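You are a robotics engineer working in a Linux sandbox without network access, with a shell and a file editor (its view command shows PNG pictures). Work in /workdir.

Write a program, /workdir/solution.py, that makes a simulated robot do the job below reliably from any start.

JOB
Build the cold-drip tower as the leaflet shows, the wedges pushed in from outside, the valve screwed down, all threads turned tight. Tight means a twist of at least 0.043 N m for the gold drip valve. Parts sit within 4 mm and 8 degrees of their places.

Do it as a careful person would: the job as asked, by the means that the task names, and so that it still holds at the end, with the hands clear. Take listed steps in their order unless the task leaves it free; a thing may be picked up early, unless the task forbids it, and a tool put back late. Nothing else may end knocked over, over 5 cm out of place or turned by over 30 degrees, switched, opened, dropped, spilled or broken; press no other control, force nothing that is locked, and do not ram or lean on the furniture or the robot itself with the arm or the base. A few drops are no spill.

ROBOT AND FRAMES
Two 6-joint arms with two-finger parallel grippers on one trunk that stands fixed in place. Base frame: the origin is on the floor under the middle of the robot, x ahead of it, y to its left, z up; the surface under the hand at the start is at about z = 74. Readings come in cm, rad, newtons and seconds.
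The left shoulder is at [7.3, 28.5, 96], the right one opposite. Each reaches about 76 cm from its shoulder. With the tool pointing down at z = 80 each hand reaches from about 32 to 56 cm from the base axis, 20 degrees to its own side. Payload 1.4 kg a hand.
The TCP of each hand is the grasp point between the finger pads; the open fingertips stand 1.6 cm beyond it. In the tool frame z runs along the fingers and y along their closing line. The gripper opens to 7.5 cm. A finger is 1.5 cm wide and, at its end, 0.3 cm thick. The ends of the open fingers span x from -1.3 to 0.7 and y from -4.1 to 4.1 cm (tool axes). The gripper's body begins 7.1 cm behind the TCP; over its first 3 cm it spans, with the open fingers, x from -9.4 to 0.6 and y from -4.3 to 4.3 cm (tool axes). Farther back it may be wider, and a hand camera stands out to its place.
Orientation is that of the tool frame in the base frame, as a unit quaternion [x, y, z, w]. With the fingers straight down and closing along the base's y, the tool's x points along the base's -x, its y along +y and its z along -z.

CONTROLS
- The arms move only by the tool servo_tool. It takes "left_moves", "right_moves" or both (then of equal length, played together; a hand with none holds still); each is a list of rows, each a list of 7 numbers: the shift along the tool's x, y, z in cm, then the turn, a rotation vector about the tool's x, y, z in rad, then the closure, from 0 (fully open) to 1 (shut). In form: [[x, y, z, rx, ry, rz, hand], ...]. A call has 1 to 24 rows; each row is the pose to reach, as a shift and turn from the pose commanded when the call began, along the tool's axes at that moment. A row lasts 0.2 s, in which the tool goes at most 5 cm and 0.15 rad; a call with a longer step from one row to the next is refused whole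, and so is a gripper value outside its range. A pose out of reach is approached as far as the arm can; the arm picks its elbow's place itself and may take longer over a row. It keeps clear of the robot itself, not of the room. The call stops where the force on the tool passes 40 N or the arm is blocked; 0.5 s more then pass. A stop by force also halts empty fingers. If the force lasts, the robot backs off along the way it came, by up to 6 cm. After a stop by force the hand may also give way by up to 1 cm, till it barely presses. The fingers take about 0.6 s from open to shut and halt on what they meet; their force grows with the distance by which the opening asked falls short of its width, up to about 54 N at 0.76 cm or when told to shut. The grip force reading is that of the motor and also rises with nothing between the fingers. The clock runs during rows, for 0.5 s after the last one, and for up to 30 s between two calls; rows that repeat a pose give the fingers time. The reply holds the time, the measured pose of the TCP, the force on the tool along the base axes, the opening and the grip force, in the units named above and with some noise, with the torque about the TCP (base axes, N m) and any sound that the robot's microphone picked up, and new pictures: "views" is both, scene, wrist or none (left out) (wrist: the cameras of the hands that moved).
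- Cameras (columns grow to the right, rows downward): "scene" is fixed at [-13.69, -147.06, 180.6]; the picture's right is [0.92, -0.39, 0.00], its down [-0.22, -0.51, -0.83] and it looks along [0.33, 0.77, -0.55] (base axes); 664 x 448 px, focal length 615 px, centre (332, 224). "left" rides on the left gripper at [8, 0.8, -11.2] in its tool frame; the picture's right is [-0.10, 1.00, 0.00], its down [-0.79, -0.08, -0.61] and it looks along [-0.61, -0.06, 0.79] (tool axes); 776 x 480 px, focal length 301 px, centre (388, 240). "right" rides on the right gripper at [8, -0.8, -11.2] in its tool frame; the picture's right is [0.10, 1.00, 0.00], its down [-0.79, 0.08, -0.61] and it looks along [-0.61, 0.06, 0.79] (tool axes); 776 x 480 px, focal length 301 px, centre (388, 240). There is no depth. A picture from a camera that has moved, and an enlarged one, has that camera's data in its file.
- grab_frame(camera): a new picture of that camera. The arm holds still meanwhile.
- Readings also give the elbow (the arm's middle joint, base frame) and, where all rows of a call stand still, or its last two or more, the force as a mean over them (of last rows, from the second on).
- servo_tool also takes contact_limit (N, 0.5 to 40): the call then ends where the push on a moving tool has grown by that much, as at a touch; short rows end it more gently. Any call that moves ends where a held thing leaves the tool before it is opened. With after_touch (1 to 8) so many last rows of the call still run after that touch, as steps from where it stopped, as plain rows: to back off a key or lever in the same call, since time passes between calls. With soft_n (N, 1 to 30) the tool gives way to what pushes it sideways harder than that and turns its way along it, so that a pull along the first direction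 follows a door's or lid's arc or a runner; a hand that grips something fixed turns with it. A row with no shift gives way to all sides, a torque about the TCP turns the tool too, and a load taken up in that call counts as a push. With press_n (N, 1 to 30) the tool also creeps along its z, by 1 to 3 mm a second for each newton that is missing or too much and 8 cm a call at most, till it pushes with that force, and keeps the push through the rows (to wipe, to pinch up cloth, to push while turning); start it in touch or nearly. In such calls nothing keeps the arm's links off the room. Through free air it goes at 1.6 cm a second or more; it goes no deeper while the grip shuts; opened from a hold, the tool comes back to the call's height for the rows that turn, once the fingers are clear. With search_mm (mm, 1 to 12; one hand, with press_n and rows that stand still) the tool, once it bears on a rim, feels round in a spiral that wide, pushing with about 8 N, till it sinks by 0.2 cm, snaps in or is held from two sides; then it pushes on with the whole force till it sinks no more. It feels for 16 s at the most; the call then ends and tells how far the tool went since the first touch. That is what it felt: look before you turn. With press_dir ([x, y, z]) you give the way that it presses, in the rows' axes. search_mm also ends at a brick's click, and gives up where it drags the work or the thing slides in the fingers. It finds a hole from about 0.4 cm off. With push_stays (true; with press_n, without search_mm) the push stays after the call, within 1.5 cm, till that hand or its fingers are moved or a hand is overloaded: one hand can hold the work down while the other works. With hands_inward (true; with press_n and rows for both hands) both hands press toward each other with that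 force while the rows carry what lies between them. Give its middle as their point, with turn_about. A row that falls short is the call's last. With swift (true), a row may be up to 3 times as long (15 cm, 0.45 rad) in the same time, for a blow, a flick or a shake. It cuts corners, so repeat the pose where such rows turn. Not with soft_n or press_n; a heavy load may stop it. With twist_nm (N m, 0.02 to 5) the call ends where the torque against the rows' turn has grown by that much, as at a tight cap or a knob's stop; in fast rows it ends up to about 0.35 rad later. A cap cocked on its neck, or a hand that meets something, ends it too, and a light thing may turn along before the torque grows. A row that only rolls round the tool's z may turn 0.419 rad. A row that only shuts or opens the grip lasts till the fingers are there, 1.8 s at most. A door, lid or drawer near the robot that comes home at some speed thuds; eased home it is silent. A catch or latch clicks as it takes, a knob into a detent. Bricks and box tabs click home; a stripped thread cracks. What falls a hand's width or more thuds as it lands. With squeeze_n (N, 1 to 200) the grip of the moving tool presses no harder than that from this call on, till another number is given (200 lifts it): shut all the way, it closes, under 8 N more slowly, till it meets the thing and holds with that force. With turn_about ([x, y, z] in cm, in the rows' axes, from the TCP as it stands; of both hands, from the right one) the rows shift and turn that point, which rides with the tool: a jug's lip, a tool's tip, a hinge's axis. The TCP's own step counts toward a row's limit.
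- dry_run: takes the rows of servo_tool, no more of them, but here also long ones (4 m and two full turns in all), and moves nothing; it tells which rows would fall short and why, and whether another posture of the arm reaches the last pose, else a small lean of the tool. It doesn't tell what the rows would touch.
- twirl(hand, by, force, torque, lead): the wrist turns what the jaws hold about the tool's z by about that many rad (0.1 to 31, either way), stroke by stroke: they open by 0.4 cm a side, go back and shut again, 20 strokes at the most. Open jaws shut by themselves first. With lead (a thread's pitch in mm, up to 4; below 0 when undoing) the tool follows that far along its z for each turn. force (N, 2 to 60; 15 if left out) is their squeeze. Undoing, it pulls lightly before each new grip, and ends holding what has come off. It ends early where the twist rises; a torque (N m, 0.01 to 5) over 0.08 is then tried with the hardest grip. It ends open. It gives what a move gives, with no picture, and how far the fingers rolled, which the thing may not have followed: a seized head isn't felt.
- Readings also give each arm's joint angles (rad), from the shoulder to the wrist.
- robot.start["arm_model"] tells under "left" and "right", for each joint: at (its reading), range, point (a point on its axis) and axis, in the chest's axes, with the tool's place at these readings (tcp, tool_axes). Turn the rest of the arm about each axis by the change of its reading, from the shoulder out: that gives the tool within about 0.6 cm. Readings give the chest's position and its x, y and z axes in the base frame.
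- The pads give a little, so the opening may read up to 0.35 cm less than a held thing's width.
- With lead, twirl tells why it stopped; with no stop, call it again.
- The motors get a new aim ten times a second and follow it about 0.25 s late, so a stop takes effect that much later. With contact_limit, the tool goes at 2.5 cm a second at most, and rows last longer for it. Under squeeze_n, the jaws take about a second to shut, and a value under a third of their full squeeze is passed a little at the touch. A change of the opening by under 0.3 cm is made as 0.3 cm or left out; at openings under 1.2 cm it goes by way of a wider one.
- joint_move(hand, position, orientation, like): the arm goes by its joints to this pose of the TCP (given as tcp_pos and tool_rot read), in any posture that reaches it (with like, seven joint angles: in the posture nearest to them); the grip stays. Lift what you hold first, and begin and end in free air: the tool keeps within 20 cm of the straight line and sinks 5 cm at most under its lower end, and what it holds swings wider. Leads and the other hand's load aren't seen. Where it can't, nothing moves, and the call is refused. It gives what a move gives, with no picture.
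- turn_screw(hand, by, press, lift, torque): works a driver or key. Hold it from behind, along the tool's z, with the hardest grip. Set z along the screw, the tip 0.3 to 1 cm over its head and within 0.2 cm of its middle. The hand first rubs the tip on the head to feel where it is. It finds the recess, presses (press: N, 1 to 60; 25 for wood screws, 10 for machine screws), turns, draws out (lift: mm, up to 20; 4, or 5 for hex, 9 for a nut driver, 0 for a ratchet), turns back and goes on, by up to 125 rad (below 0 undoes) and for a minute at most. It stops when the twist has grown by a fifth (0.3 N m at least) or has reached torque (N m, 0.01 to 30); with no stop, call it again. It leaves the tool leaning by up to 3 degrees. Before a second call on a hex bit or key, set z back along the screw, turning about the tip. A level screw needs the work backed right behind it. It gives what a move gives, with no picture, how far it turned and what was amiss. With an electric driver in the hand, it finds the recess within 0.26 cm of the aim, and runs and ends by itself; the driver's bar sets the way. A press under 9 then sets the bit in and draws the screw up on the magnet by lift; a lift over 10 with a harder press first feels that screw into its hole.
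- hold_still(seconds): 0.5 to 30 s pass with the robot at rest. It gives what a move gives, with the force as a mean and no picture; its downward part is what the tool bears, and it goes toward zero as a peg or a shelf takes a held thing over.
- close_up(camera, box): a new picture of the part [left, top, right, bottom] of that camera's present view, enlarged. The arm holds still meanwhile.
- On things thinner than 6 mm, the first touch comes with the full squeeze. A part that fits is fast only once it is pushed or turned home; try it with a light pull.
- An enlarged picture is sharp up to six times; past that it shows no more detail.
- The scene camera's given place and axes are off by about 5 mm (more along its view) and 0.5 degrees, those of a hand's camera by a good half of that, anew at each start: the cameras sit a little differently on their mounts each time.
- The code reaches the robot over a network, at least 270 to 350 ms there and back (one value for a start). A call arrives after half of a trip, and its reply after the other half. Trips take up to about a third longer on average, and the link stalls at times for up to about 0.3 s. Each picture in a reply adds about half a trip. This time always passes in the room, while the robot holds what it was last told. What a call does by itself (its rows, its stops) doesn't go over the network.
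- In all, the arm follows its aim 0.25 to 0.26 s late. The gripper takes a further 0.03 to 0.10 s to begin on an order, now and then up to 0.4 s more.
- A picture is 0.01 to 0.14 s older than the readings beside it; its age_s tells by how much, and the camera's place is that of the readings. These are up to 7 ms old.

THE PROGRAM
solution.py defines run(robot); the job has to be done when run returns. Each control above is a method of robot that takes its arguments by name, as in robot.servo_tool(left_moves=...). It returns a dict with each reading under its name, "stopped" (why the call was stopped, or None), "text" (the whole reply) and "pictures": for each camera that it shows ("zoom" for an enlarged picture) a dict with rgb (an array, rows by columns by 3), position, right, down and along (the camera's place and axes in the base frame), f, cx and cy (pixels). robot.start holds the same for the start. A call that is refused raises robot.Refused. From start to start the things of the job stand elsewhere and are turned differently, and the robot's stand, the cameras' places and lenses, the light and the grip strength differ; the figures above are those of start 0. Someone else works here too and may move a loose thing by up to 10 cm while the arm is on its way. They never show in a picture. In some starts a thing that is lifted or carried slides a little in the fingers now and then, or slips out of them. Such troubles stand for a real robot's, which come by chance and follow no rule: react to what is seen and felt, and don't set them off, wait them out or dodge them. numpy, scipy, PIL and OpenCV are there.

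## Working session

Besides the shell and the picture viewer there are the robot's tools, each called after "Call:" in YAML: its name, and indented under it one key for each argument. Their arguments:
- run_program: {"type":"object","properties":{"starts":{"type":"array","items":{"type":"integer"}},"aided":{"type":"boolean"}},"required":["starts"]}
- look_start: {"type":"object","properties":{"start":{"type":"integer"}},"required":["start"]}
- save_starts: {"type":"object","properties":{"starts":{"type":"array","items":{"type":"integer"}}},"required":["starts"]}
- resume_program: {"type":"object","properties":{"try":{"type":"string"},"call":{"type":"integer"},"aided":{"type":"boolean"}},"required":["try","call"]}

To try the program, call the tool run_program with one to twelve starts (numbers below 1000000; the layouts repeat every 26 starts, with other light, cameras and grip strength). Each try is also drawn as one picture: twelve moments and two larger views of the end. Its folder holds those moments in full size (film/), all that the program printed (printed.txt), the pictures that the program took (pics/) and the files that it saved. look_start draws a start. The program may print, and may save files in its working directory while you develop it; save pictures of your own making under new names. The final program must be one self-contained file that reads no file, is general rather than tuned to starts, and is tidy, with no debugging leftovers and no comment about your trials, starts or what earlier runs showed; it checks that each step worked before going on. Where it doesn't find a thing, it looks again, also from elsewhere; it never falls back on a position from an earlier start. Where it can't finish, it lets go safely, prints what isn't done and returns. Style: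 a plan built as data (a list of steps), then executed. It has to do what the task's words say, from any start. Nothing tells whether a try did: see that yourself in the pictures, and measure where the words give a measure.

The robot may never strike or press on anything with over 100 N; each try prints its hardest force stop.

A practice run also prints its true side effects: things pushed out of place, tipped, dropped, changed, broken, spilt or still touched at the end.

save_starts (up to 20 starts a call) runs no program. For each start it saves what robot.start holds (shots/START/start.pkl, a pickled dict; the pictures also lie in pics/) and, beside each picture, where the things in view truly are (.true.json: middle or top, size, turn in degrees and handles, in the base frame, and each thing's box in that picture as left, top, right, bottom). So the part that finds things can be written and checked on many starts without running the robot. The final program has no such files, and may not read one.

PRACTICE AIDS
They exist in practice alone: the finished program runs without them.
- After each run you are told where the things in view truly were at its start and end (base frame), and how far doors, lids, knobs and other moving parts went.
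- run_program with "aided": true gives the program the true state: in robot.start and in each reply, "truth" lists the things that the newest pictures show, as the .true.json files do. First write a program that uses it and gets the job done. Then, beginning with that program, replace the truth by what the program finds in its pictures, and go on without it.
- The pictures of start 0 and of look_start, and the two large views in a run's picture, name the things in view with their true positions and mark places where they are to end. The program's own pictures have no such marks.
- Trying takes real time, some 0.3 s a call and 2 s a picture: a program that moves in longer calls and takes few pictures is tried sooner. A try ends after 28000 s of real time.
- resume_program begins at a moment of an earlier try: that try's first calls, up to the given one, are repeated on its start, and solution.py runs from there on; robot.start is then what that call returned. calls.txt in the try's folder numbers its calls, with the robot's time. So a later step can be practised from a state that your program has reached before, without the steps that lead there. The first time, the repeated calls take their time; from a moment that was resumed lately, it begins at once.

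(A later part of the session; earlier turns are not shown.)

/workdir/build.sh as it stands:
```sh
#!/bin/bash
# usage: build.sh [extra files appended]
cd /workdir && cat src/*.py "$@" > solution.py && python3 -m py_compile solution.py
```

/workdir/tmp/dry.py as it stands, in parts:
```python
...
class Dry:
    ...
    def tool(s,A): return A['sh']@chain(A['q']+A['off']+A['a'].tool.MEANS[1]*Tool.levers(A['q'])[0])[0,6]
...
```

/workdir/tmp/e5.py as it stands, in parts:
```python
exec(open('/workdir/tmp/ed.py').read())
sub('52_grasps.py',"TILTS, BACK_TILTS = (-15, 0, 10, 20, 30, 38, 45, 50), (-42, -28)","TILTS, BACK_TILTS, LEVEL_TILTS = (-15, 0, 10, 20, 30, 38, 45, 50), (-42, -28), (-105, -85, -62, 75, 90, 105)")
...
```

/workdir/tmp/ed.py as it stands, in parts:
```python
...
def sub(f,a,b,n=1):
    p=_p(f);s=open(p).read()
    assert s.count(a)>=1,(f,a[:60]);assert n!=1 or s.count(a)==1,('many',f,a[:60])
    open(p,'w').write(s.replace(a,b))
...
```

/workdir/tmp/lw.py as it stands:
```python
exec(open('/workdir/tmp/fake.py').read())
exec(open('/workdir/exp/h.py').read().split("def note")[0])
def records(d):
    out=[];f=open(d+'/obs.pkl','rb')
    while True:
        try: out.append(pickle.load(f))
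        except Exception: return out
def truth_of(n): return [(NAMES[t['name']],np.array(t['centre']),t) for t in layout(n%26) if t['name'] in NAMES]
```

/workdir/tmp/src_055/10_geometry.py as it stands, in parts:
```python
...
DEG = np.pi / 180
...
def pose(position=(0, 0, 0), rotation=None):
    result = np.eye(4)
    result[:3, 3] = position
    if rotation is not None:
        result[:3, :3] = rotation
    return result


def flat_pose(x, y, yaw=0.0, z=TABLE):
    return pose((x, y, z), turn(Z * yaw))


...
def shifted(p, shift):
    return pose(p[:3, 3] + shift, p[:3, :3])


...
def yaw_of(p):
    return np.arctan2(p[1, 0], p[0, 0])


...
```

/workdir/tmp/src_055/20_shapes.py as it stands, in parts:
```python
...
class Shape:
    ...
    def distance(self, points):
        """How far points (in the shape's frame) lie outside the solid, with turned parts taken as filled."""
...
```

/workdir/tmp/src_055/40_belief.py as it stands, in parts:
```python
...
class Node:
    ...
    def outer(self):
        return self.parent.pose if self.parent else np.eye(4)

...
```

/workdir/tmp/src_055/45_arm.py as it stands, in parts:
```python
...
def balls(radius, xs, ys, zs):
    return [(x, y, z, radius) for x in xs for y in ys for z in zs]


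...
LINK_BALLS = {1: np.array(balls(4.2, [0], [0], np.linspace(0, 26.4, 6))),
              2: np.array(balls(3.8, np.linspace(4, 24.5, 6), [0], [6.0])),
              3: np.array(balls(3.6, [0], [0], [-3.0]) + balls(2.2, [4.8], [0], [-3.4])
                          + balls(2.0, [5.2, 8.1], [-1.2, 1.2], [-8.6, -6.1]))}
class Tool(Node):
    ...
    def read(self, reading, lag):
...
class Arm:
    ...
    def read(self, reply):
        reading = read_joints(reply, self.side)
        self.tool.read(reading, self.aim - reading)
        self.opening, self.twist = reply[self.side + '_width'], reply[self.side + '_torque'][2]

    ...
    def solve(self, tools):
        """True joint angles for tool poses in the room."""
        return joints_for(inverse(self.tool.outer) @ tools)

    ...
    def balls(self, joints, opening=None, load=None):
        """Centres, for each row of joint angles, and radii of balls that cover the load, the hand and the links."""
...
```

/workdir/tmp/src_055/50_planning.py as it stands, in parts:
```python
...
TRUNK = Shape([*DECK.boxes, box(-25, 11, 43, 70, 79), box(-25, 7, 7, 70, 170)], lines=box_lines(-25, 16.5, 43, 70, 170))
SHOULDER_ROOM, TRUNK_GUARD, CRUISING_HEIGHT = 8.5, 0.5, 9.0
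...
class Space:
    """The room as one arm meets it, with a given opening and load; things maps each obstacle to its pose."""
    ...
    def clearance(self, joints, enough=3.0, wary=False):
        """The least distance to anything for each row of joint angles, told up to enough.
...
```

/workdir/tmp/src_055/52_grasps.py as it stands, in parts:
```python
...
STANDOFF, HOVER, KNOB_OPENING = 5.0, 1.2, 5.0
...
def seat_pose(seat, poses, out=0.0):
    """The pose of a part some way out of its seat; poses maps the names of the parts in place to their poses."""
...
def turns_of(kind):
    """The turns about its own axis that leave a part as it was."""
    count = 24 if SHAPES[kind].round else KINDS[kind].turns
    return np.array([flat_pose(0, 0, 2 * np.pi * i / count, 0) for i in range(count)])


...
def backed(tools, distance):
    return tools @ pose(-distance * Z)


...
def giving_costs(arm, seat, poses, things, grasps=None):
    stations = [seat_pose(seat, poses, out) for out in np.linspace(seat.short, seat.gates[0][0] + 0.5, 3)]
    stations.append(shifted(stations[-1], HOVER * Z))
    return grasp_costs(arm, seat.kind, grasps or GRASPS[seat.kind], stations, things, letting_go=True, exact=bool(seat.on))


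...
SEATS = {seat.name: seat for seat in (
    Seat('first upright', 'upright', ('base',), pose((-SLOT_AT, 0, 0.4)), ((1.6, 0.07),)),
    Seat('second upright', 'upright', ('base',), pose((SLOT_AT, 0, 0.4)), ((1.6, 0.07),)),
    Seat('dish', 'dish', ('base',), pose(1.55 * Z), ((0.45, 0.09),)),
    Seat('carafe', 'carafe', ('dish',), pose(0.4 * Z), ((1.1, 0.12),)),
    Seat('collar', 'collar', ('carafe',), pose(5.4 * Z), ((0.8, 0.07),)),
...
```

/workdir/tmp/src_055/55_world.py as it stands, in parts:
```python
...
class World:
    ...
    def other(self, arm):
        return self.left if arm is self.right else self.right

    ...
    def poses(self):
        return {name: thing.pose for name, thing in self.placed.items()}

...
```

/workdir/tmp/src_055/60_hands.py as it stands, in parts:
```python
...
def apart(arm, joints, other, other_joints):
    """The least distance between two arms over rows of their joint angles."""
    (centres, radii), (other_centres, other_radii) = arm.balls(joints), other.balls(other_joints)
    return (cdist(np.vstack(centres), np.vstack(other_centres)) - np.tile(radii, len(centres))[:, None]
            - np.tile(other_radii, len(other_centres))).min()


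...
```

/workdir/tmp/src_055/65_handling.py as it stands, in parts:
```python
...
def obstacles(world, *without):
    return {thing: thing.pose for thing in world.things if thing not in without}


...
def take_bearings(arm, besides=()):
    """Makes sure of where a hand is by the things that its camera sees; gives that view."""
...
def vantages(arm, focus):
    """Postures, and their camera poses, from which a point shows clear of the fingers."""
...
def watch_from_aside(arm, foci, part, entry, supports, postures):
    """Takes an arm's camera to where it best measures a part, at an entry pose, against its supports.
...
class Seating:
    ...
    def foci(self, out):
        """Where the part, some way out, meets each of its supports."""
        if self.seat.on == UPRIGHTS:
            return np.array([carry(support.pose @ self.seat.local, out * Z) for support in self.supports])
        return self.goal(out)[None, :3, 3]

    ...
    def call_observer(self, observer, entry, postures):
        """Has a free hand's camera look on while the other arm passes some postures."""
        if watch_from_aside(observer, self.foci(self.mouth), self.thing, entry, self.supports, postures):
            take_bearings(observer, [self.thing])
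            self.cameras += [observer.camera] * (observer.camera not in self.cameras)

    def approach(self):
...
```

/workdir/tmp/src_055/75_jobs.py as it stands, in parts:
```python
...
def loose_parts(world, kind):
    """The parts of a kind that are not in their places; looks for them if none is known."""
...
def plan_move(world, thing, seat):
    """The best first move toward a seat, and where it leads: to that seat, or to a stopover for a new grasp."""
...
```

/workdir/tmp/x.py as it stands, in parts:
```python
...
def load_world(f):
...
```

View /workdir/tmp/v.png

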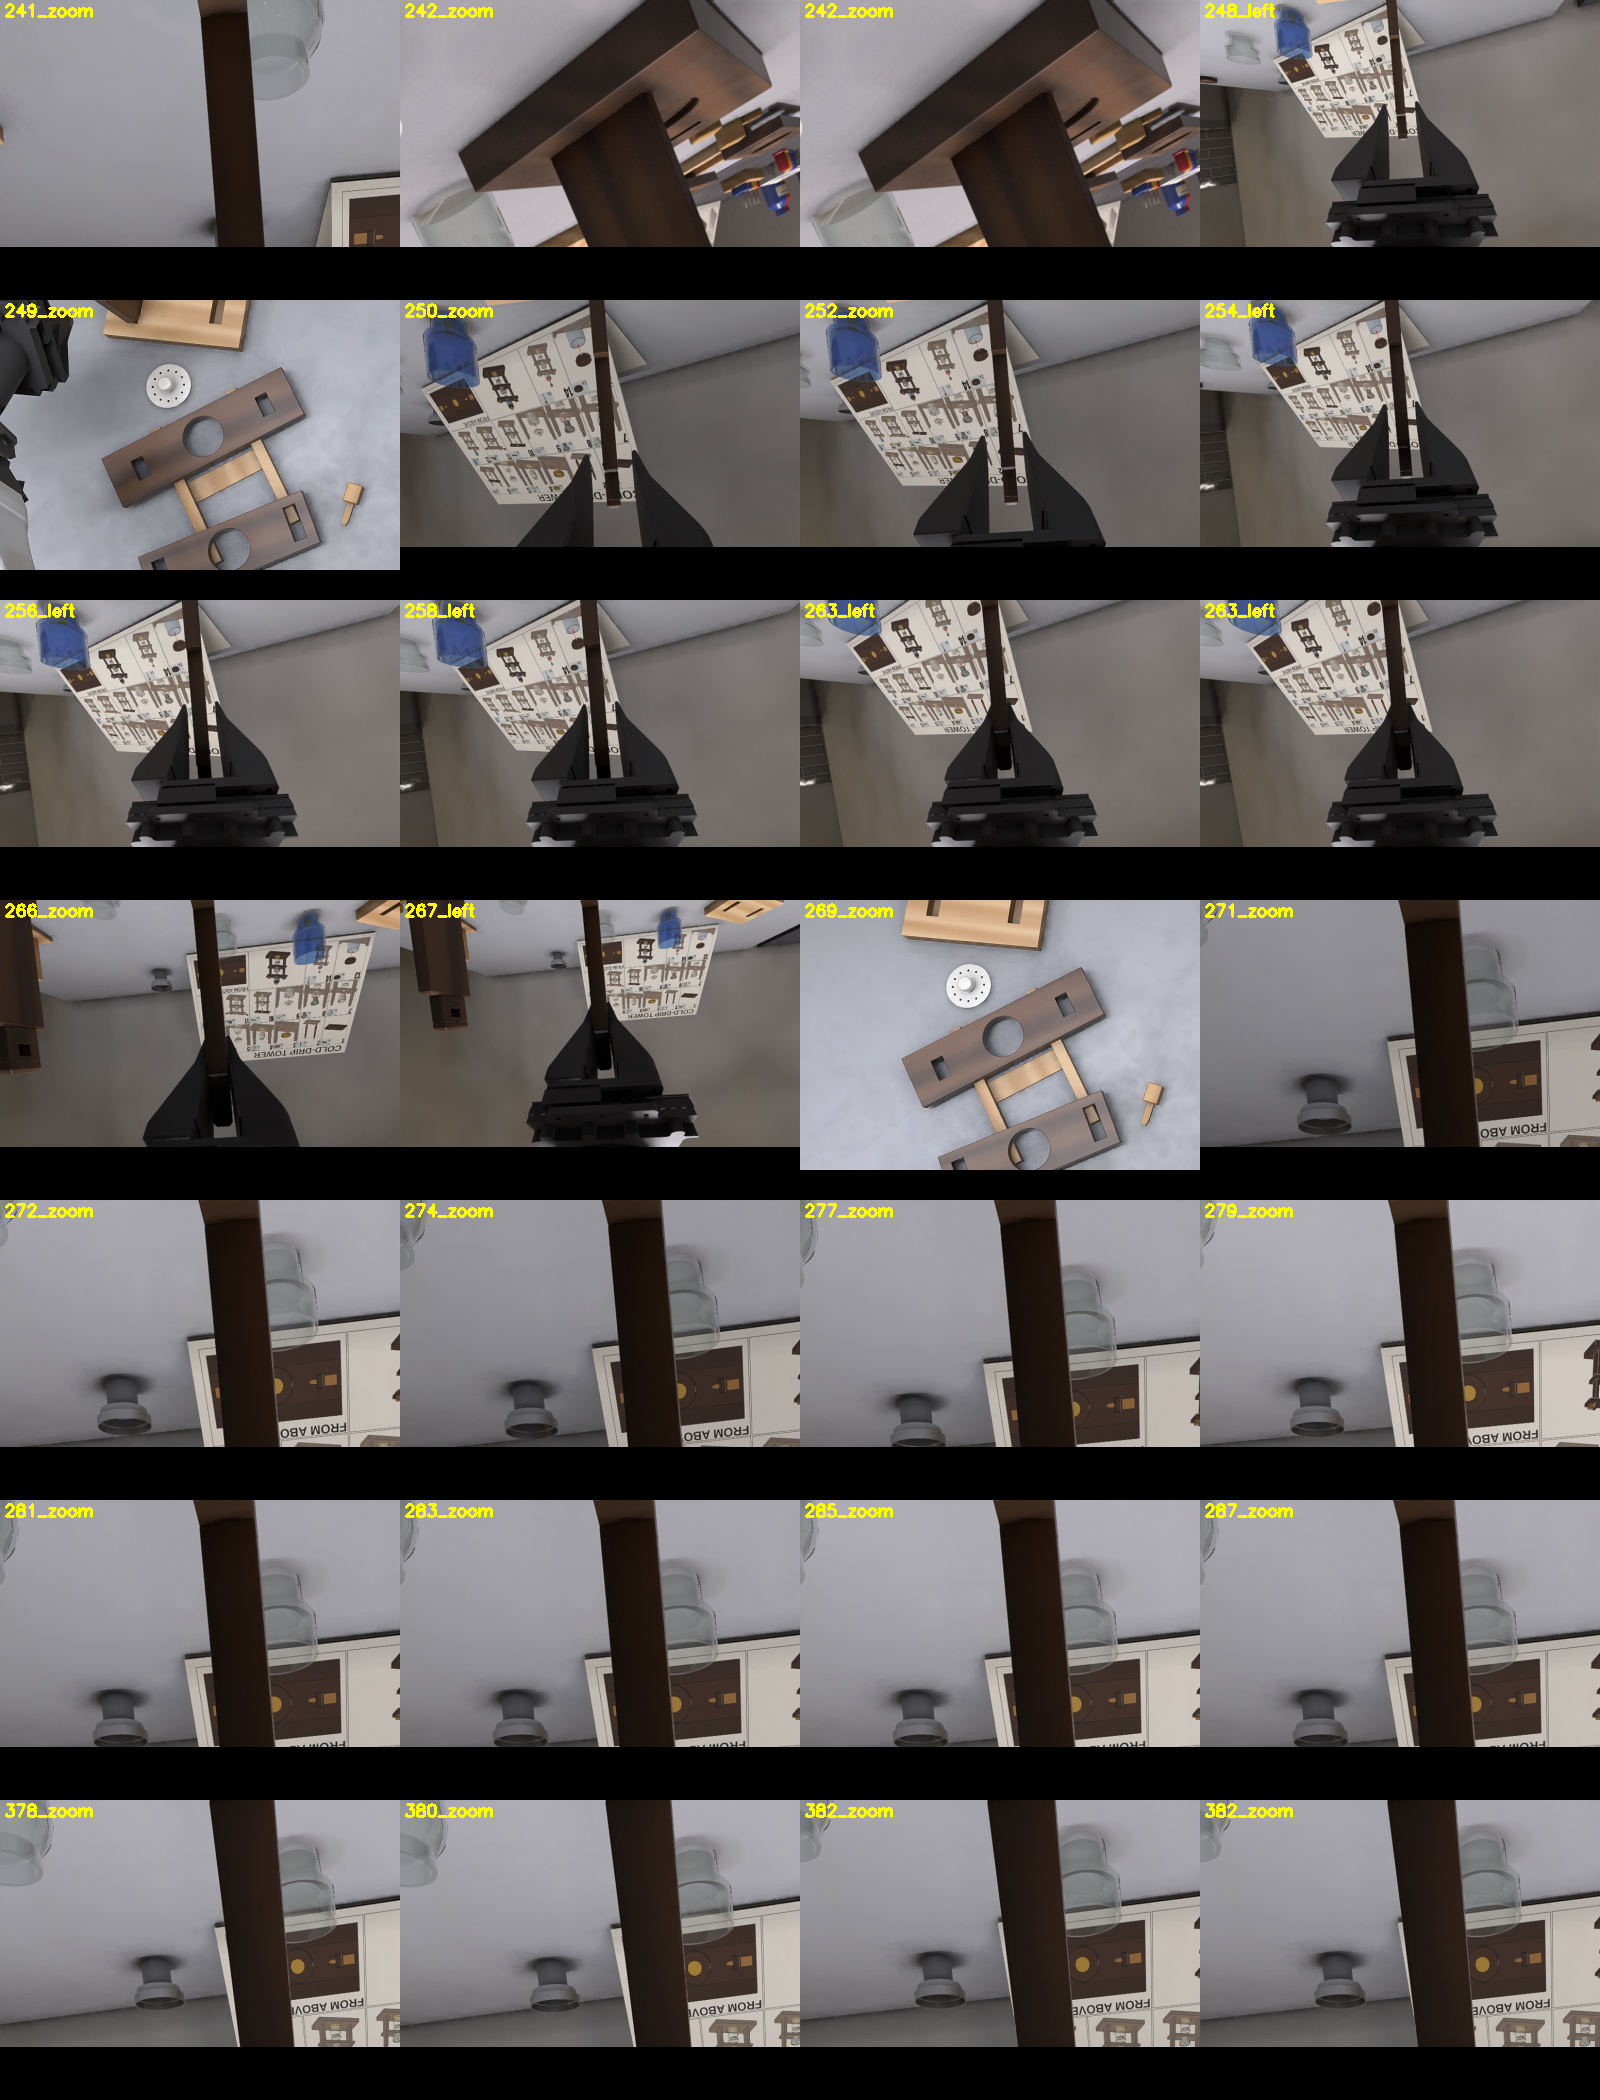

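View /workdir/runs/055_start152/film/07_581s.png

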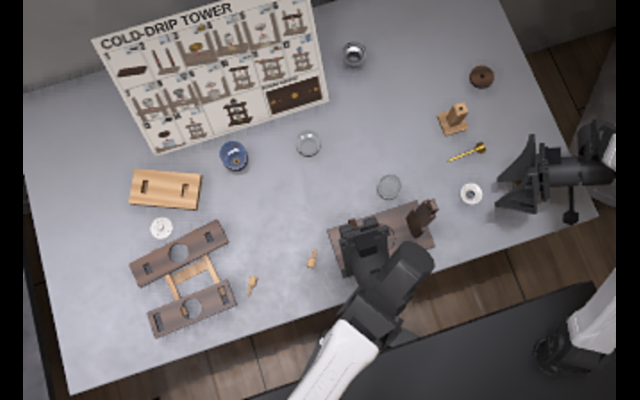

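```bash
cd /workdir && ls runs/052_start126/w_* | head -7; grep -h "PICK\|cams" runs/052_start126/log.txt | head -8; cat > tmp/q78.py <<'E'
import sys,glob,time
exec(open('/workdir/tmp/lw.py').read())
w=load_world(glob.glob('/workdir/runs/052_start126/w_*first-upright*')[0])
b=w.placed['base'];print(b.pose[:3,3],yaw_of(b.pose)/DEG)
b.local=flat_pose(38.1,-8.9,90*DEG);print(w.placed['first upright'].middle)
t,=loose_parts(w,'upright');seat=SEATS['second upright'];cost,move,goal=plan_move(w,t,seat)
print(cost,move.arm.side,np.arccos(-move.grasp.tool[2,2])/DEG)
busy=move.arm;arm=w.other(busy);G=lambda o,l=0:shifted(seat_pose(seat,w.poses(),o),l*Z)
costs=giving_costs(busy,seat,w.poses(),obstacles(w,t),[move.grasp])[0];T=turns_of('upright')[costs.argmin()]@move.grasp.tool
postures=busy.solve(np.array([G(2.1,HOVER+2)@T,backed(G(0)@T,STANDOFF),G(0)@T,G(1.6)@T]))
focus=G(1.6)[:3,3];joints,cams=vantages(arm,focus)
sp=Space(arm,obstacles(w,t),7.5)
c=sp.clearance(joints,4.0);a=np.array([apart(arm,j,busy,postures) for j in joints])
print(len(joints),(c>3.5).sum(),(a>7).sum(),((c>3.5)&(a>7)).sum(),((c>2.5)&(a>5)).sum())
for i in np.flatnonzero((c>2.5)&(a>4)): print(cams[i,:3,3].round(),c[i].round(1),a[i].round(1))
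E
time python3 tmp/q78.py; grep -n "class Space" -A62 src/50_planning.py
```

```text
runs/052_start126/w_0075_look-over-the-table_91.1.pkl
runs/052_start126/w_0076_draw-in-what-is-out-of-reach_92.7.pkl
runs/052_start126/w_0077_choose-the-site_124.0.pkl
runs/052_start126/w_0147_set-the-base_245.4.pkl
runs/052_start126/w_0193_first-upright_315.9.pkl
runs/052_start126/w_0334_second-upright_527.2.pkl
runs/052_start126/w_0379_dish_597.7.pkl
  77  124.0 PICK spreader left cost 0.53 tilt 30 [40.06 -5.74 75.  ]
 103  172.3   cams [[45.0, 35.0, 85.0]]
 112  189.1 PICK base left cost 0.46 tilt 30 [51.37  3.93 75.  ]
 137  226.2   cams [[26.0, 1.0, 89.0]]
 147  245.4 PICK upright left cost 0.8 tilt 55 [62.37 28.24 86.28]
 176  292.8   cams [[24.0, -16.0, 95.0], [27.0, -46.0, 83.0]]
 193  315.9 PICK upright left cost 0.72 tilt 55 [66.13 36.44 86.28]
 224  368.0   cams [[24.0, -1.0, 95.0], [30.0, -33.0, 97.0]]
[38.427 -8.978 73.978] 89.9079968588027
[ 38.085 -16.117  86.299]
0.7215740723503665 left 54.99999999999999
367 38 201 23 38
[ 27. -46.  83.] 3.7 21.6
[ 42. -25. 102.] 3.7 17.1
[ 25. -30.  99.] 3.1 19.4
[ 30. -45.  82.] 3.7 22.2
[ 25. -31. 106.] 3.5 11.3
[ 30. -37.  91.] 3.7 12.7
[ 50. -38.  85.] 3.7 18.6
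[ 27. -45.  83.] 3.7 21.6
[ 27. -31. 103.] 3.7 16.3
[ 28. -42.  98.] 3.7 13.9
[ 35. -45.  88.] 3.7 20.5
[ 46. -23.  88.] 3.3 7.2
[ 23. -30. 100.] 3.7 18.3
[ 25. -42.  83.] 3.5 21.6
[ 30. -33.  96.] 3.1 6.6
[ 36. -38.  99.] 3.7 18.2
[ 22. -31. 110.] 3.3 7.4
[ 27. -39.  83.] 3.7 18.1
[ 34. -37.  88.] 3.7 14.8
[ 30. -33.  97.] 3.7 8.0
[ 57. -28. 110.] 3.7 9.5
[ 34. -40.  88.] 3.7 18.9
[ 26. -35.  86.] 3.7 12.6
[ 54. -21.  87.] 3.7 5.9
[ 22. -34.  95.] 2.6 21.5
[ 58. -37.  92.] 3.7 17.7
[ 22. -33. 104.] 3.7 9.1
[ 20. -39.  94.] 2.9 23.2
[ 21. -27. 111.] 3.5 8.6
[ 26. -44.  95.] 3.7 20.2
[ 40. -35.  83.] 2.7 15.5
[ 15. -14.  97.] 3.1 5.5
[ 31. -39.  95.] 3.7 11.5
[ 21. -26.  92.] 2.8 10.0
[ 21. -28.  92.] 3.3 14.8
[ 51. -24.  98.] 3.7 5.5
[ 24. -33.  94.] 3.7 7.6
[ 59. -27.  94.] 2.7 12.4
11:class Space:
12-    """The room as one arm meets it, with a given opening and load; things maps each obstacle to its pose."""
13-
14-    def __init__(self, arm, things, opening=None, load=None, other=None):
15-        self.arm, self.opening, self.load = arm, opening, load
16-        self.solids = [(thing.shape, inverse(where)) for thing, where in things.items()]
17-        self.other = other.balls(other.joints, load=load_of(other)) if other else None
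18-
19-    def clearance(self, joints, enough=3.0, wary=False):
20-        """The least distance to anything for each row of joint angles, told up to enough.
21-
22-        A wary count makes less of the distances of what is not steered by sight: all but the fingertips and the load."""
23-        centres, radii = self.arm.balls(joints, self.opening, self.load)
24-        gaps = np.minimum(centres[..., 2] - TABLE - radii, enough)
25-        hand = slice(len(radii) - sum(map(len, LINK_BALLS.values())))
26-        own = np.linalg.norm(centres[:, hand, :2] - self.arm.tool.outer[:2, 3], axis=2) - SHOULDER_ROOM - radii[hand]
27-        gaps[:, hand] = np.minimum(gaps[:, hand], np.minimum(own, self.from_guard(joints, centres[:, hand]) - radii[hand]))
28-        low, high = centres.min((0, 1)), centres.max((0, 1))
29-        for shape, back in self.solids + [(TRUNK, np.eye(4))]:
30-            middle = back[:3, :3].T @ (shape.middle - back[:3, 3])
31-            if np.linalg.norm(middle - np.clip(middle, low, high)) > shape.radius + enough + 4:
32-                continue
33-            local = centres @ back[:3, :3].T + back[:3, 3]
34-            near = np.maximum(shape.low - local, local - shape.high).max(2) < enough + radii
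35-            gaps[near] = np.minimum(gaps[near], shape.distance(local[near]) - np.broadcast_to(radii, near.shape)[near])
36-        if self.other:
37-            for centre, radius in zip(*coarse(self.other[0][0], self.other[1])):
38-                gaps = np.minimum(gaps, np.linalg.norm(centres - centre, axis=2) - radii - radius - 1.5)
39-        return (gaps * np.where(wary & (radii > 0.45), 0.6, 1.0)).min(1)
40-
41-    def from_guard(self, joints, points):
42-        """How far rows of points of the hand are from the zone about the trunk that the robot, going by its readings, keeps out of."""
43-        arm, result, near = self.arm, np.full(points.shape[:2], np.inf), (points[..., 0] < 25) & (points[..., 2] < 97)
44-        rows = near.any(1)
45-        if rows.any():
46-            joints = np.reshape(joints, (-1, 6))[rows]
47-            tools = arm.tool.outer @ chain(joints)[:, 6]
48-            as_read = arm.nominal_shoulder @ chain(arm.tool.readings_for(joints))[:, 6] @ np.linalg.inv(tools)
49-            points = points[rows] @ as_read[:, :3, :3].swapaxes(1, 2) + as_read[:, None, :3, 3]
50-            result[near] = TRUNK.distance(points[near[rows]]) - TRUNK_GUARD
51-        return result
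52-
53-    def height(self, joints):
54-        """How far the lowest point is above the table, for each row of joint angles."""
55-        centres, radii = self.arm.balls(joints, self.opening, self.load)
56-        return (centres[..., 2] - radii).min(1) - TABLE
57-
58-    def overhangs(self, joints):
59-        """Whether a posture holds the load near the table's edge or beyond it."""
60-        return self.load is not None and not self.arm.world.within(carry(self.arm.tool.outer @ chain(joints)[0, 6], self.load), -3.0)
61-
62-    def passable(self, a, b, clear):
63-        """Whether all postures on the straight way between two are clear."""
64-        path = np.linspace(a, b, 3 + int(np.abs(b - a) @ JOINT_LEVERS / 2.0))
65-        return clear(path[::4]) and clear(path)
66-
67-    def route(self, goal, widening):
68-        """Postures to pass on a way to the goal that keeps clear of what is known, and above what may not be.
69-
70-        The room that it keeps grows, from what there is at its ends, at the rate of widening."""
71-        start = self.arm.joints
72-        ends = np.array([start, goal])
73-        room, height = self.clearance(ends) - 0.15, self.height(ends) - 0.3
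real	0m0.999s
user	0m0.813s
sys	0m0.101s
```

```bash
cd /workdir && cat > tmp/q79.py <<'E'
import sys,glob,time
exec(open('/workdir/tmp/lw.py').read())
R={}
for f in sorted(glob.glob('/workdir/runs/052_*/w_*')+glob.glob('/workdir/runs/045_*/w_*')):
    try: w=load_world(f)
    except Exception as e: continue
    for a in w.arms:
        q=np.array([[j,-0.3,0.45,-0.45,0,0] for j in (-0.5,0,0.5)])
        R.setdefault((f.split('/')[3],a.side),[]).append((Space(a,{},7.5).clearance(q,6.0).max(),a.tool.outer[2,3]))
for k,v in R.items(): v=np.array(v);print(k,v.min(0).round(2),v.max(0).round(2))
c,r=a.balls(q[1]);d=TRUNK.distance(c[0])-r;print(d.min(),c[0][d.argmin()],r[d.argmin()],d.argmin(),len(r))
print(LINK_BALLS, SHOULDER_ROOM)
E
time python3 tmp/q79.py; grep -n "clearance(" src/*.py | cut -c1-190
```

```text
('045_start21', 'left') [-0.09 95.96] [-0.07 96.2 ]
('045_start21', 'right') [-0.07 95.85] [-0.06 96.22]
('045_start46', 'left') [-0.03 95.78] [ 0.09 96.09]
('045_start46', 'right') [-0.05 95.76] [-0.01 95.95]
('045_start48', 'left') [-0.02 95.86] [ 0.02 96.15]
('045_start48', 'right') [-0.02 95.85] [ 0.03 96.09]
('045_start51', 'left') [-0.05 95.83] [-0.03 96.05]
('045_start51', 'right') [-0.05 95.99] [-0.03 96.08]
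('045_start56', 'left') [-0.08 95.84] [-0.03 96.06]
('045_start56', 'right') [-0.1  95.68] [-0.03 96.04]
('045_start59', 'left') [ 0.06 95.98] [ 0.08 96.25]
('045_start59', 'right') [-0.06 95.57] [-0.02 95.88]
('045_start62', 'left') [-0.03 95.64] [-0.02 95.97]
('045_start62', 'right') [-0.05 96.12] [-0.03 96.24]
('045_start64', 'left') [-0.04 95.66] [-0.02 96.  ]
('045_start64', 'right') [-0.04 95.92] [ 0.17 96.04]
('045_start65', 'left') [ 0.09 95.64] [ 0.12 96.01]
('045_start65', 'right') [ 0.03 96.06] [ 0.06 96.26]
('045_start66', 'left') [-0.01 96.17] [ 0.01 96.29]
('045_start66', 'right') [-0.09 95.88] [-0.06 96.1 ]
('045_start68', 'left') [-0.  95.9] [ 0.03 96.19]
('045_start68', 'right') [-0.1 95.6] [-0.08 96.08]
('045_start71', 'left') [-0.03 95.9 ] [-0.   95.98]
('045_start71', 'right') [-0.02 95.78] [ 0.03 95.95]
('052_start104', 'left') [-0.06 95.68] [-0.03 96.01]
('052_start104', 'right') [-0.02 96.06] [ 0.   96.26]
('052_start105', 'left') [ 0.04 95.98] [ 0.09 96.06]
('052_start105', 'right') [ 0.08 95.79] [ 0.11 96.11]
('052_start106', 'left') [-0.04 95.84] [-0.02 96.17]
('052_start106', 'right') [-0.05 96.01] [ 0.04 96.11]
('052_start107', 'left') [-0.14 96.18] [-0.13 96.29]
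('052_start107', 'right') [ 0.06 95.86] [ 0.08 96.23]
('052_start109', 'left') [-0.13 95.93] [-0.11 96.07]
('052_start109', 'right') [-0.06 95.83] [-0.03 95.96]
('052_start110', 'left') [-0.04 95.69] [ 0.07 95.96]
('052_start110', 'right') [-0.01 95.81] [ 0.01 96.  ]
('052_start112', 'left') [-0.1  95.97] [-0.06 96.27]
('052_start112', 'right') [-0.02 95.86] [ 0.05 96.31]
('052_start113', 'left') [-0.08 95.8 ] [-0.05 96.02]
('052_start113', 'right') [-0.02 96.15] [-0.01 96.3 ]
('052_start115', 'left') [-0.02 95.85] [ 0.01 96.18]
('052_start115', 'right') [-0.1  95.91] [-0.01 96.3 ]
('052_start119', 'left') [-0.07 95.78] [-0.05 95.96]
('052_start119', 'right') [ 0.02 95.76] [ 0.04 96.27]
('052_start121', 'left') [-0.13 95.91] [-0.1  96.12]
('052_start121', 'right') [ 0.01 95.6 ] [ 0.02 95.95]
('052_start126', 'left') [-0.03 95.83] [ 0.03 96.04]
('052_start126', 'right') [-0.01 95.68] [ 0.04 96.02]
3.541972995565348 [  8.889 -30.187  95.742] 4.2 108 130
{1: array([[ 0.  ,  0.  ,  0.  ,  4.2 ],
       [ 0.  ,  0.  ,  5.28,  4.2 ],
       [ 0.  ,  0.  , 10.56,  4.2 ],
       [ 0.  ,  0.  , 15.84,  4.2 ],
       [ 0.  ,  0.  , 21.12,  4.2 ],
       [ 0.  ,  0.  , 26.4 ,  4.2 ]]), 2: array([[ 4. ,  0. ,  6. ,  3.8],
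       [ 8.1,  0. ,  6. ,  3.8],
       [12.2,  0. ,  6. ,  3.8],
       [16.3,  0. ,  6. ,  3.8],
       [20.4,  0. ,  6. ,  3.8],
       [24.5,  0. ,  6. ,  3.8]]), 3: array([[ 0. ,  0. , -3. ,  3.6],
       [ 4.8,  0. , -3.4,  2.2],
       [ 5.2, -1.2, -8.6,  2. ],
       [ 5.2, -1.2, -6.1,  2. ],
       [ 5.2,  1.2, -8.6,  2. ],
       [ 5.2,  1.2, -6.1,  2. ],
       [ 8.1, -1.2, -8.6,  2. ],
       [ 8.1, -1.2, -6.1,  2. ],
       [ 8.1,  1.2, -8.6,  2. ],
       [ 8.1,  1.2, -6.1,  2. ]])} 8.5
src/50_planning.py:19:    def clearance(self, joints, enough=3.0, wary=False):
src/50_planning.py:73:        room, height = self.clearance(ends) - 0.15, self.height(ends) - 0.3
src/50_planning.py:78:                    and (self.clearance(path) >= np.minimum((room + widening * np.maximum(away - 3, 0)).min(1), 2.2)).all())
src/52_grasps.py:139:            room[i, possible] = space.clearance(joints[i, possible], 2.5, wary=True).reshape(possible.sum(), -1).min(1)
src/52_grasps.py:167:            fine[fine] = Space(arm, things, KNOB_OPENING).clearance(joints[0, fine]) > 1.5
src/60_hands.py:65:                if space_for(arm).clearance(joints)[0] > 2.5:
src/65_handling.py:15:        margin, room = arm.margin(joints), space.clearance(np.nan_to_num(joints))
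src/65_handling.py:127:    planned, needed = space_for(arm, [thing]).clearance(np.nan_to_num(arm.solve(np.array([tool, thing.pose @ grasp.tool]))))
src/65_handling.py:286:    merits *= np.exp(-0.06 * np.abs(joints - arm.joints).sum(1)) * (space_for(arm).clearance(joints, 4.0) > 3.5)
src/72_dragging.py:59:        usable[usable] = Space(arm, {thing: thing.pose}, 0.0).clearance(joints[usable, 0]) > 0.4
src/72_dragging.py:61:        room[usable] = Space(arm, things, 0.0).clearance(joints[usable], 2.5, wary=True).reshape(usable.sum(), -1).min(1)
real	0m11.401s
user	0m2.018s
sys	0m1.589s
```

```bash
cd /workdir && grep -n "LINK_BALLS" -A3 src/45_arm.py src/20_shapes.py src/15_kinematics.py | cut -c1-170; grep -n "def coarse" -A8 src/*.py | cut -c1-170
```

```text
src/45_arm.py:40:LINK_BALLS = {1: np.array(balls(4.2, [0], [0], np.linspace(0, 26.4, 6))),
src/45_arm.py-41-              2: np.array(balls(3.8, np.linspace(4, 24.5, 6), [0], [6.0])),
src/45_arm.py-42-              3: np.array(balls(3.6, [0], [0], [-3.0]) + balls(2.2, [4.8], [0], [-3.4])
src/45_arm.py-43-                          + balls(2.0, [5.2, 8.1], [-1.2, 1.2], [-8.6, -6.1]))}
--
src/45_arm.py:168:        groups = {6: hand, **LINK_BALLS}
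src/45_arm.py-169-        centres = [group[:, :3] @ frames[:, i, :3, :3].swapaxes(1, 2) + frames[:, i, None, :3, 3] for i, group in groups.items()]
src/45_arm.py-170-        return np.hstack(centres), np.concatenate([group[:, 3] for group in groups.values()])
src/45_arm.py-171-
src/50_planning.py:132:def coarse(centres, radii):
src/50_planning.py-133-    """Fewer, larger balls that cover the given ones."""
src/50_planning.py-134-    result, left = [], np.ones(len(radii), bool)
src/50_planning.py-135-    while left.any():
src/50_planning.py-136-        i = np.flatnonzero(left)[radii[left].argmax()]
src/50_planning.py-137-        reach = np.linalg.norm(centres - centres[i], axis=1) + radii
src/50_planning.py-138-        covered = left & (reach <= max(radii[i], 3.0) + 0.5)
src/50_planning.py-139-        result.append((centres[i], reach[covered].max()))
src/50_planning.py-140-        left &= ~covered
```

```bash
cd /workdir && python3 - <<'E'
exec(open('/workdir/tmp/ed.py').read())
sub('50_planning.py','''        return (gaps * np.where(wary & (radii > 0.45), 0.6, 1.0)).min(1)
''','''        return np.delete(gaps * np.where(wary & (radii > 0.45), 0.6, 1.0), hand.stop, axis=1).min(1)
''')
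sub('50_planning.py','for each row of joint angles, told up to enough.','for each row of joint angles, told up to enough; the fixed shoulder does not count.')
sub('65_handling.py','''        """Has a free hand's camera look on while the other arm passes some postures."""
        if watch_from_aside(observer, self.foci(self.mouth), self.thing, entry, self.supports, postures):
            take_bearings(observer, [self.thing])
            self.cameras += [observer.camera] * (observer.camera not in self.cameras)
''','''        """Has a free hand's camera, or else the scene camera, look on while the other arm passes some postures."""
        camera = self.world.scene
        if watch_from_aside(observer, self.foci(self.mouth), self.thing, entry, self.supports, postures):
            take_bearings(observer, [self.thing])
            camera = observer.camera
        self.cameras += [camera] * (camera not in self.cameras)
''')
E
./build.sh && python3 tmp/q78.py | head -8; printf "\nONLY=[5,6,7,8];FROM='052_';ATTEMPTS=1\ndef watch_from_aside(*a): return False\n" > exp/e71.py && ./build.sh exp/h.py exp/e71.py
```

```text
[38.427 -8.978 73.978] 89.9079968588027
[ 38.085 -16.117  86.299]
0.7215740723503665 left 54.99999999999999
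367 38 201 23 38
[ 27. -46.  83.] 4.0 21.6
[ 42. -25. 102.] 3.9 17.1
[ 25. -30.  99.] 3.1 19.4
[ 30. -45.  82.] 4.0 22.2
```

Call:
resume_program:
  try: "052_start126"
  call: 193

```text
start 126: the program ran to its end; ended at 735 s after 279 calls; force stops 0; side effects: none; picture: runs/056_start126/film.png
truly, at the start (base frame, cm): walnut tower base middle [51.2, 4.3, 75.0], turned -92.0 degrees; walnut upright middle [65.7, 36.8, 86.3], turned -114.0 degrees; bamboo wedge middle [37.1, 20.9, 74.9], turned -36.0 degrees; walnut upright middle [62.0, 28.6, 86.3], turned -114.0 degrees; bamboo wedge middle [38.8, 6.3, 74.9], turned 144.0 degrees; short walnut shelf middle [36.5, 33.9, 75.8], turned 94.0 degrees; long walnut shelf middle [48.8, 33.5, 75.8], turned -80.0 degrees; gold drip dish middle [40.9, -45.1, 74.7], turned -34.0 degrees; small glass carafe middle [48.2, -14.4, 77.1], turned -89.0 degrees; white carafe collar middle [41.1, -31.2, 74.9], turned 168.0 degrees; short brewing glass middle [63.0, -0.5, 76.6], turned 53.0 degrees; steel tea basket middle [80.3, -17.4, 76.3], turned -144.0 degrees; white drip spreader middle [39.9, -5.4, 75.0], turned -90.0 degrees; tall blue water glass middle [64.8, 15.9, 77.7], turned 24.0 degrees; round walnut lid middle [66.6, -44.5, 74.8], turned -97.0 degrees; gold drip valve middle [50.3, -33.8, 74.8], turned 141.0 degrees
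truly, at the end (base frame, cm): walnut tower base middle [38.4, -8.6, 75.0], turned -90.0 degrees; walnut upright middle [38.4, -1.4, 86.3], turned -89.0 degrees; bamboo wedge middle [37.1, 20.9, 74.9], turned -36.0 degrees; walnut upright middle [38.5, -15.9, 86.3], turned -90.0 degrees; bamboo wedge middle [38.8, 6.3, 74.9], turned 144.0 degrees; short walnut shelf middle [36.5, 33.9, 75.8], turned 94.0 degrees; long walnut shelf middle [48.8, 33.5, 75.8], turned -80.0 degrees; gold drip dish middle [38.4, -8.7, 76.2], turned -20.0 degrees; small glass carafe middle [38.3, -8.8, 79.0], turned -31.0 degrees; white carafe collar middle [36.8, 13.7, 74.9], turned -165.0 degrees; short brewing glass middle [63.0, -0.5, 76.6], turned 53.0 degrees; steel tea basket middle [80.3, -17.4, 76.3], turned -144.0 degrees; white drip spreader middle [55.8, 40.6, 75.0], turned -15.0 degrees; tall blue water glass middle [64.8, 15.9, 77.7], turned 24.0 degrees; round walnut lid middle [66.6, -44.5, 74.8], turned -97.0 degrees; gold drip valve middle [50.3, -33.8, 74.8], turned 141.0 degrees
collar: the tower has moved
Not done: collar
```

```bash
cd /workdir && ./build.sh; d=$(ls -d runs/056*); grep -v "steer" $d/log.txt | cut -c1-150 | head -70
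```

```text
 193  315.9 RESUME /workdir/runs/056_start126/../052_start126/w_0193_first-upright_315.9.pkl
 193  315.9 STEP second upright
 193  315.9 PICK upright left cost 0.72 tilt 55 [66.13 36.44 86.28]
 212  351.2   held [-1.65  0.54  1.82 -1.13 -8.89  2.95] w 1.15
 212  351.2 PLACE second upright
 221  359.7   cams [[24.0, -1.0, 95.0], [11.0, 1.0, 220.0]]
 242  386.6   DROP upright False gate 1.6 out 1.83 [-1.   1.7] s76 s:upr- l:bas- l:upr97 s:bas76 s:upr-
 257  403.2   DROP upright False gate 1.6 out 1.87 [-0.9  1.7] s75 s:upr- l:bas- l:upr96 s:bas76 s:upr-
 266  413.1   DROP upright True gate 1.6 out 1.21 [0.3 0.2]  l:bas- l:upr96 s:bas76 s:upr-
 279  429.1   check [  0.5  -1.   -0.   -3.9  11.7 -16.2] :bas- l:upr100 s:bas81 s:upr95
 280  431.8 SNAP second upright cpu 6
 280  431.8 STEP dish
 280  431.8 PICK dish right cost 3.8 tilt 10 [ 40.67 -45.55  74.74]
 298  460.6   held [-0.96 -0.06 -1.46 -3.09 -3.55  0.38] w 5.7
 298  460.6 PLACE dish
 312  486.2   cams [[34.0, -10.0, 89.0], [11.0, 1.0, 220.0]]
 339  523.9   DROP dish True gate 0.45 out 0.24 [0.8 0.4]  s:dis65 r:bas95 r:dis90 s:bas81 s:dis62
 351  537.0   check [-0.7  0.4 -0.1 -0.3  5.3 43.2] :bas92 r:dis90 s:bas78 s:dis76
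 352  539.5 SNAP dish cpu 13
 352  539.5 STEP carafe
 352  539.5 PICK carafe right cost 1.71 tilt 15 [ 48.22 -14.85  77.1 ]
 376  578.4   held [-0.07  0.09  1.9  -6.79 13.79  1.99] w 4.95
 376  578.4 PLACE carafe
 386  586.4   cams [[34.0, -10.0, 96.0], [10.0, 1.0, 220.0]]
 395  601.4   DROP carafe True gate 1.1 out 0.75 [0.5 2. ]  r:dis62 r:car88 s:dis66 s:car76
 403  613.1   check [ 2.2 -0.4  0.  -0.9  4.3 -4.9] :dis59 r:car81 s:dis67 s:car84
 404  615.5 SNAP carafe cpu 19
 404  615.5 STEP collar
 404  615.5 PICK collar right cost 2.13 tilt 20 [ 40.97 -31.64  74.96]
 422  644.4   held [ 0.35 -0.31  0.29 11.98  0.61 -6.68] w 4.6
 422  644.4 PLACE collar
 431  653.3   cams [[27.0, -10.0, 104.0], [11.0, 1.0, 220.0]]
 440  667.9 TROUBLE the tower has moved
 441  671.4 SNAP collar cpu 22
 441  671.4 STEP clear the right hand
 441  671.4 PLACE the table
 453  691.0   cams [[32.0, 3.0, 87.0]]
 461  706.1   DROP collar True gate 0.3 out 0.05 [0.5 1. ]  r:col68
 464  710.6   check [ 0.4  2.   0.1 -0.6 -1.4  4.3]  r:col80
 469  728.8 SNAP clear the right hand cpu 26
 469  728.8 STEP clear the left hand
 472  734.6 SNAP clear the left hand cpu 27
```

```bash
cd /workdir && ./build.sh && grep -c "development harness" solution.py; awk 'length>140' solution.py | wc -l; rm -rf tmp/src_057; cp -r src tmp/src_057
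```

```text
0
0
```

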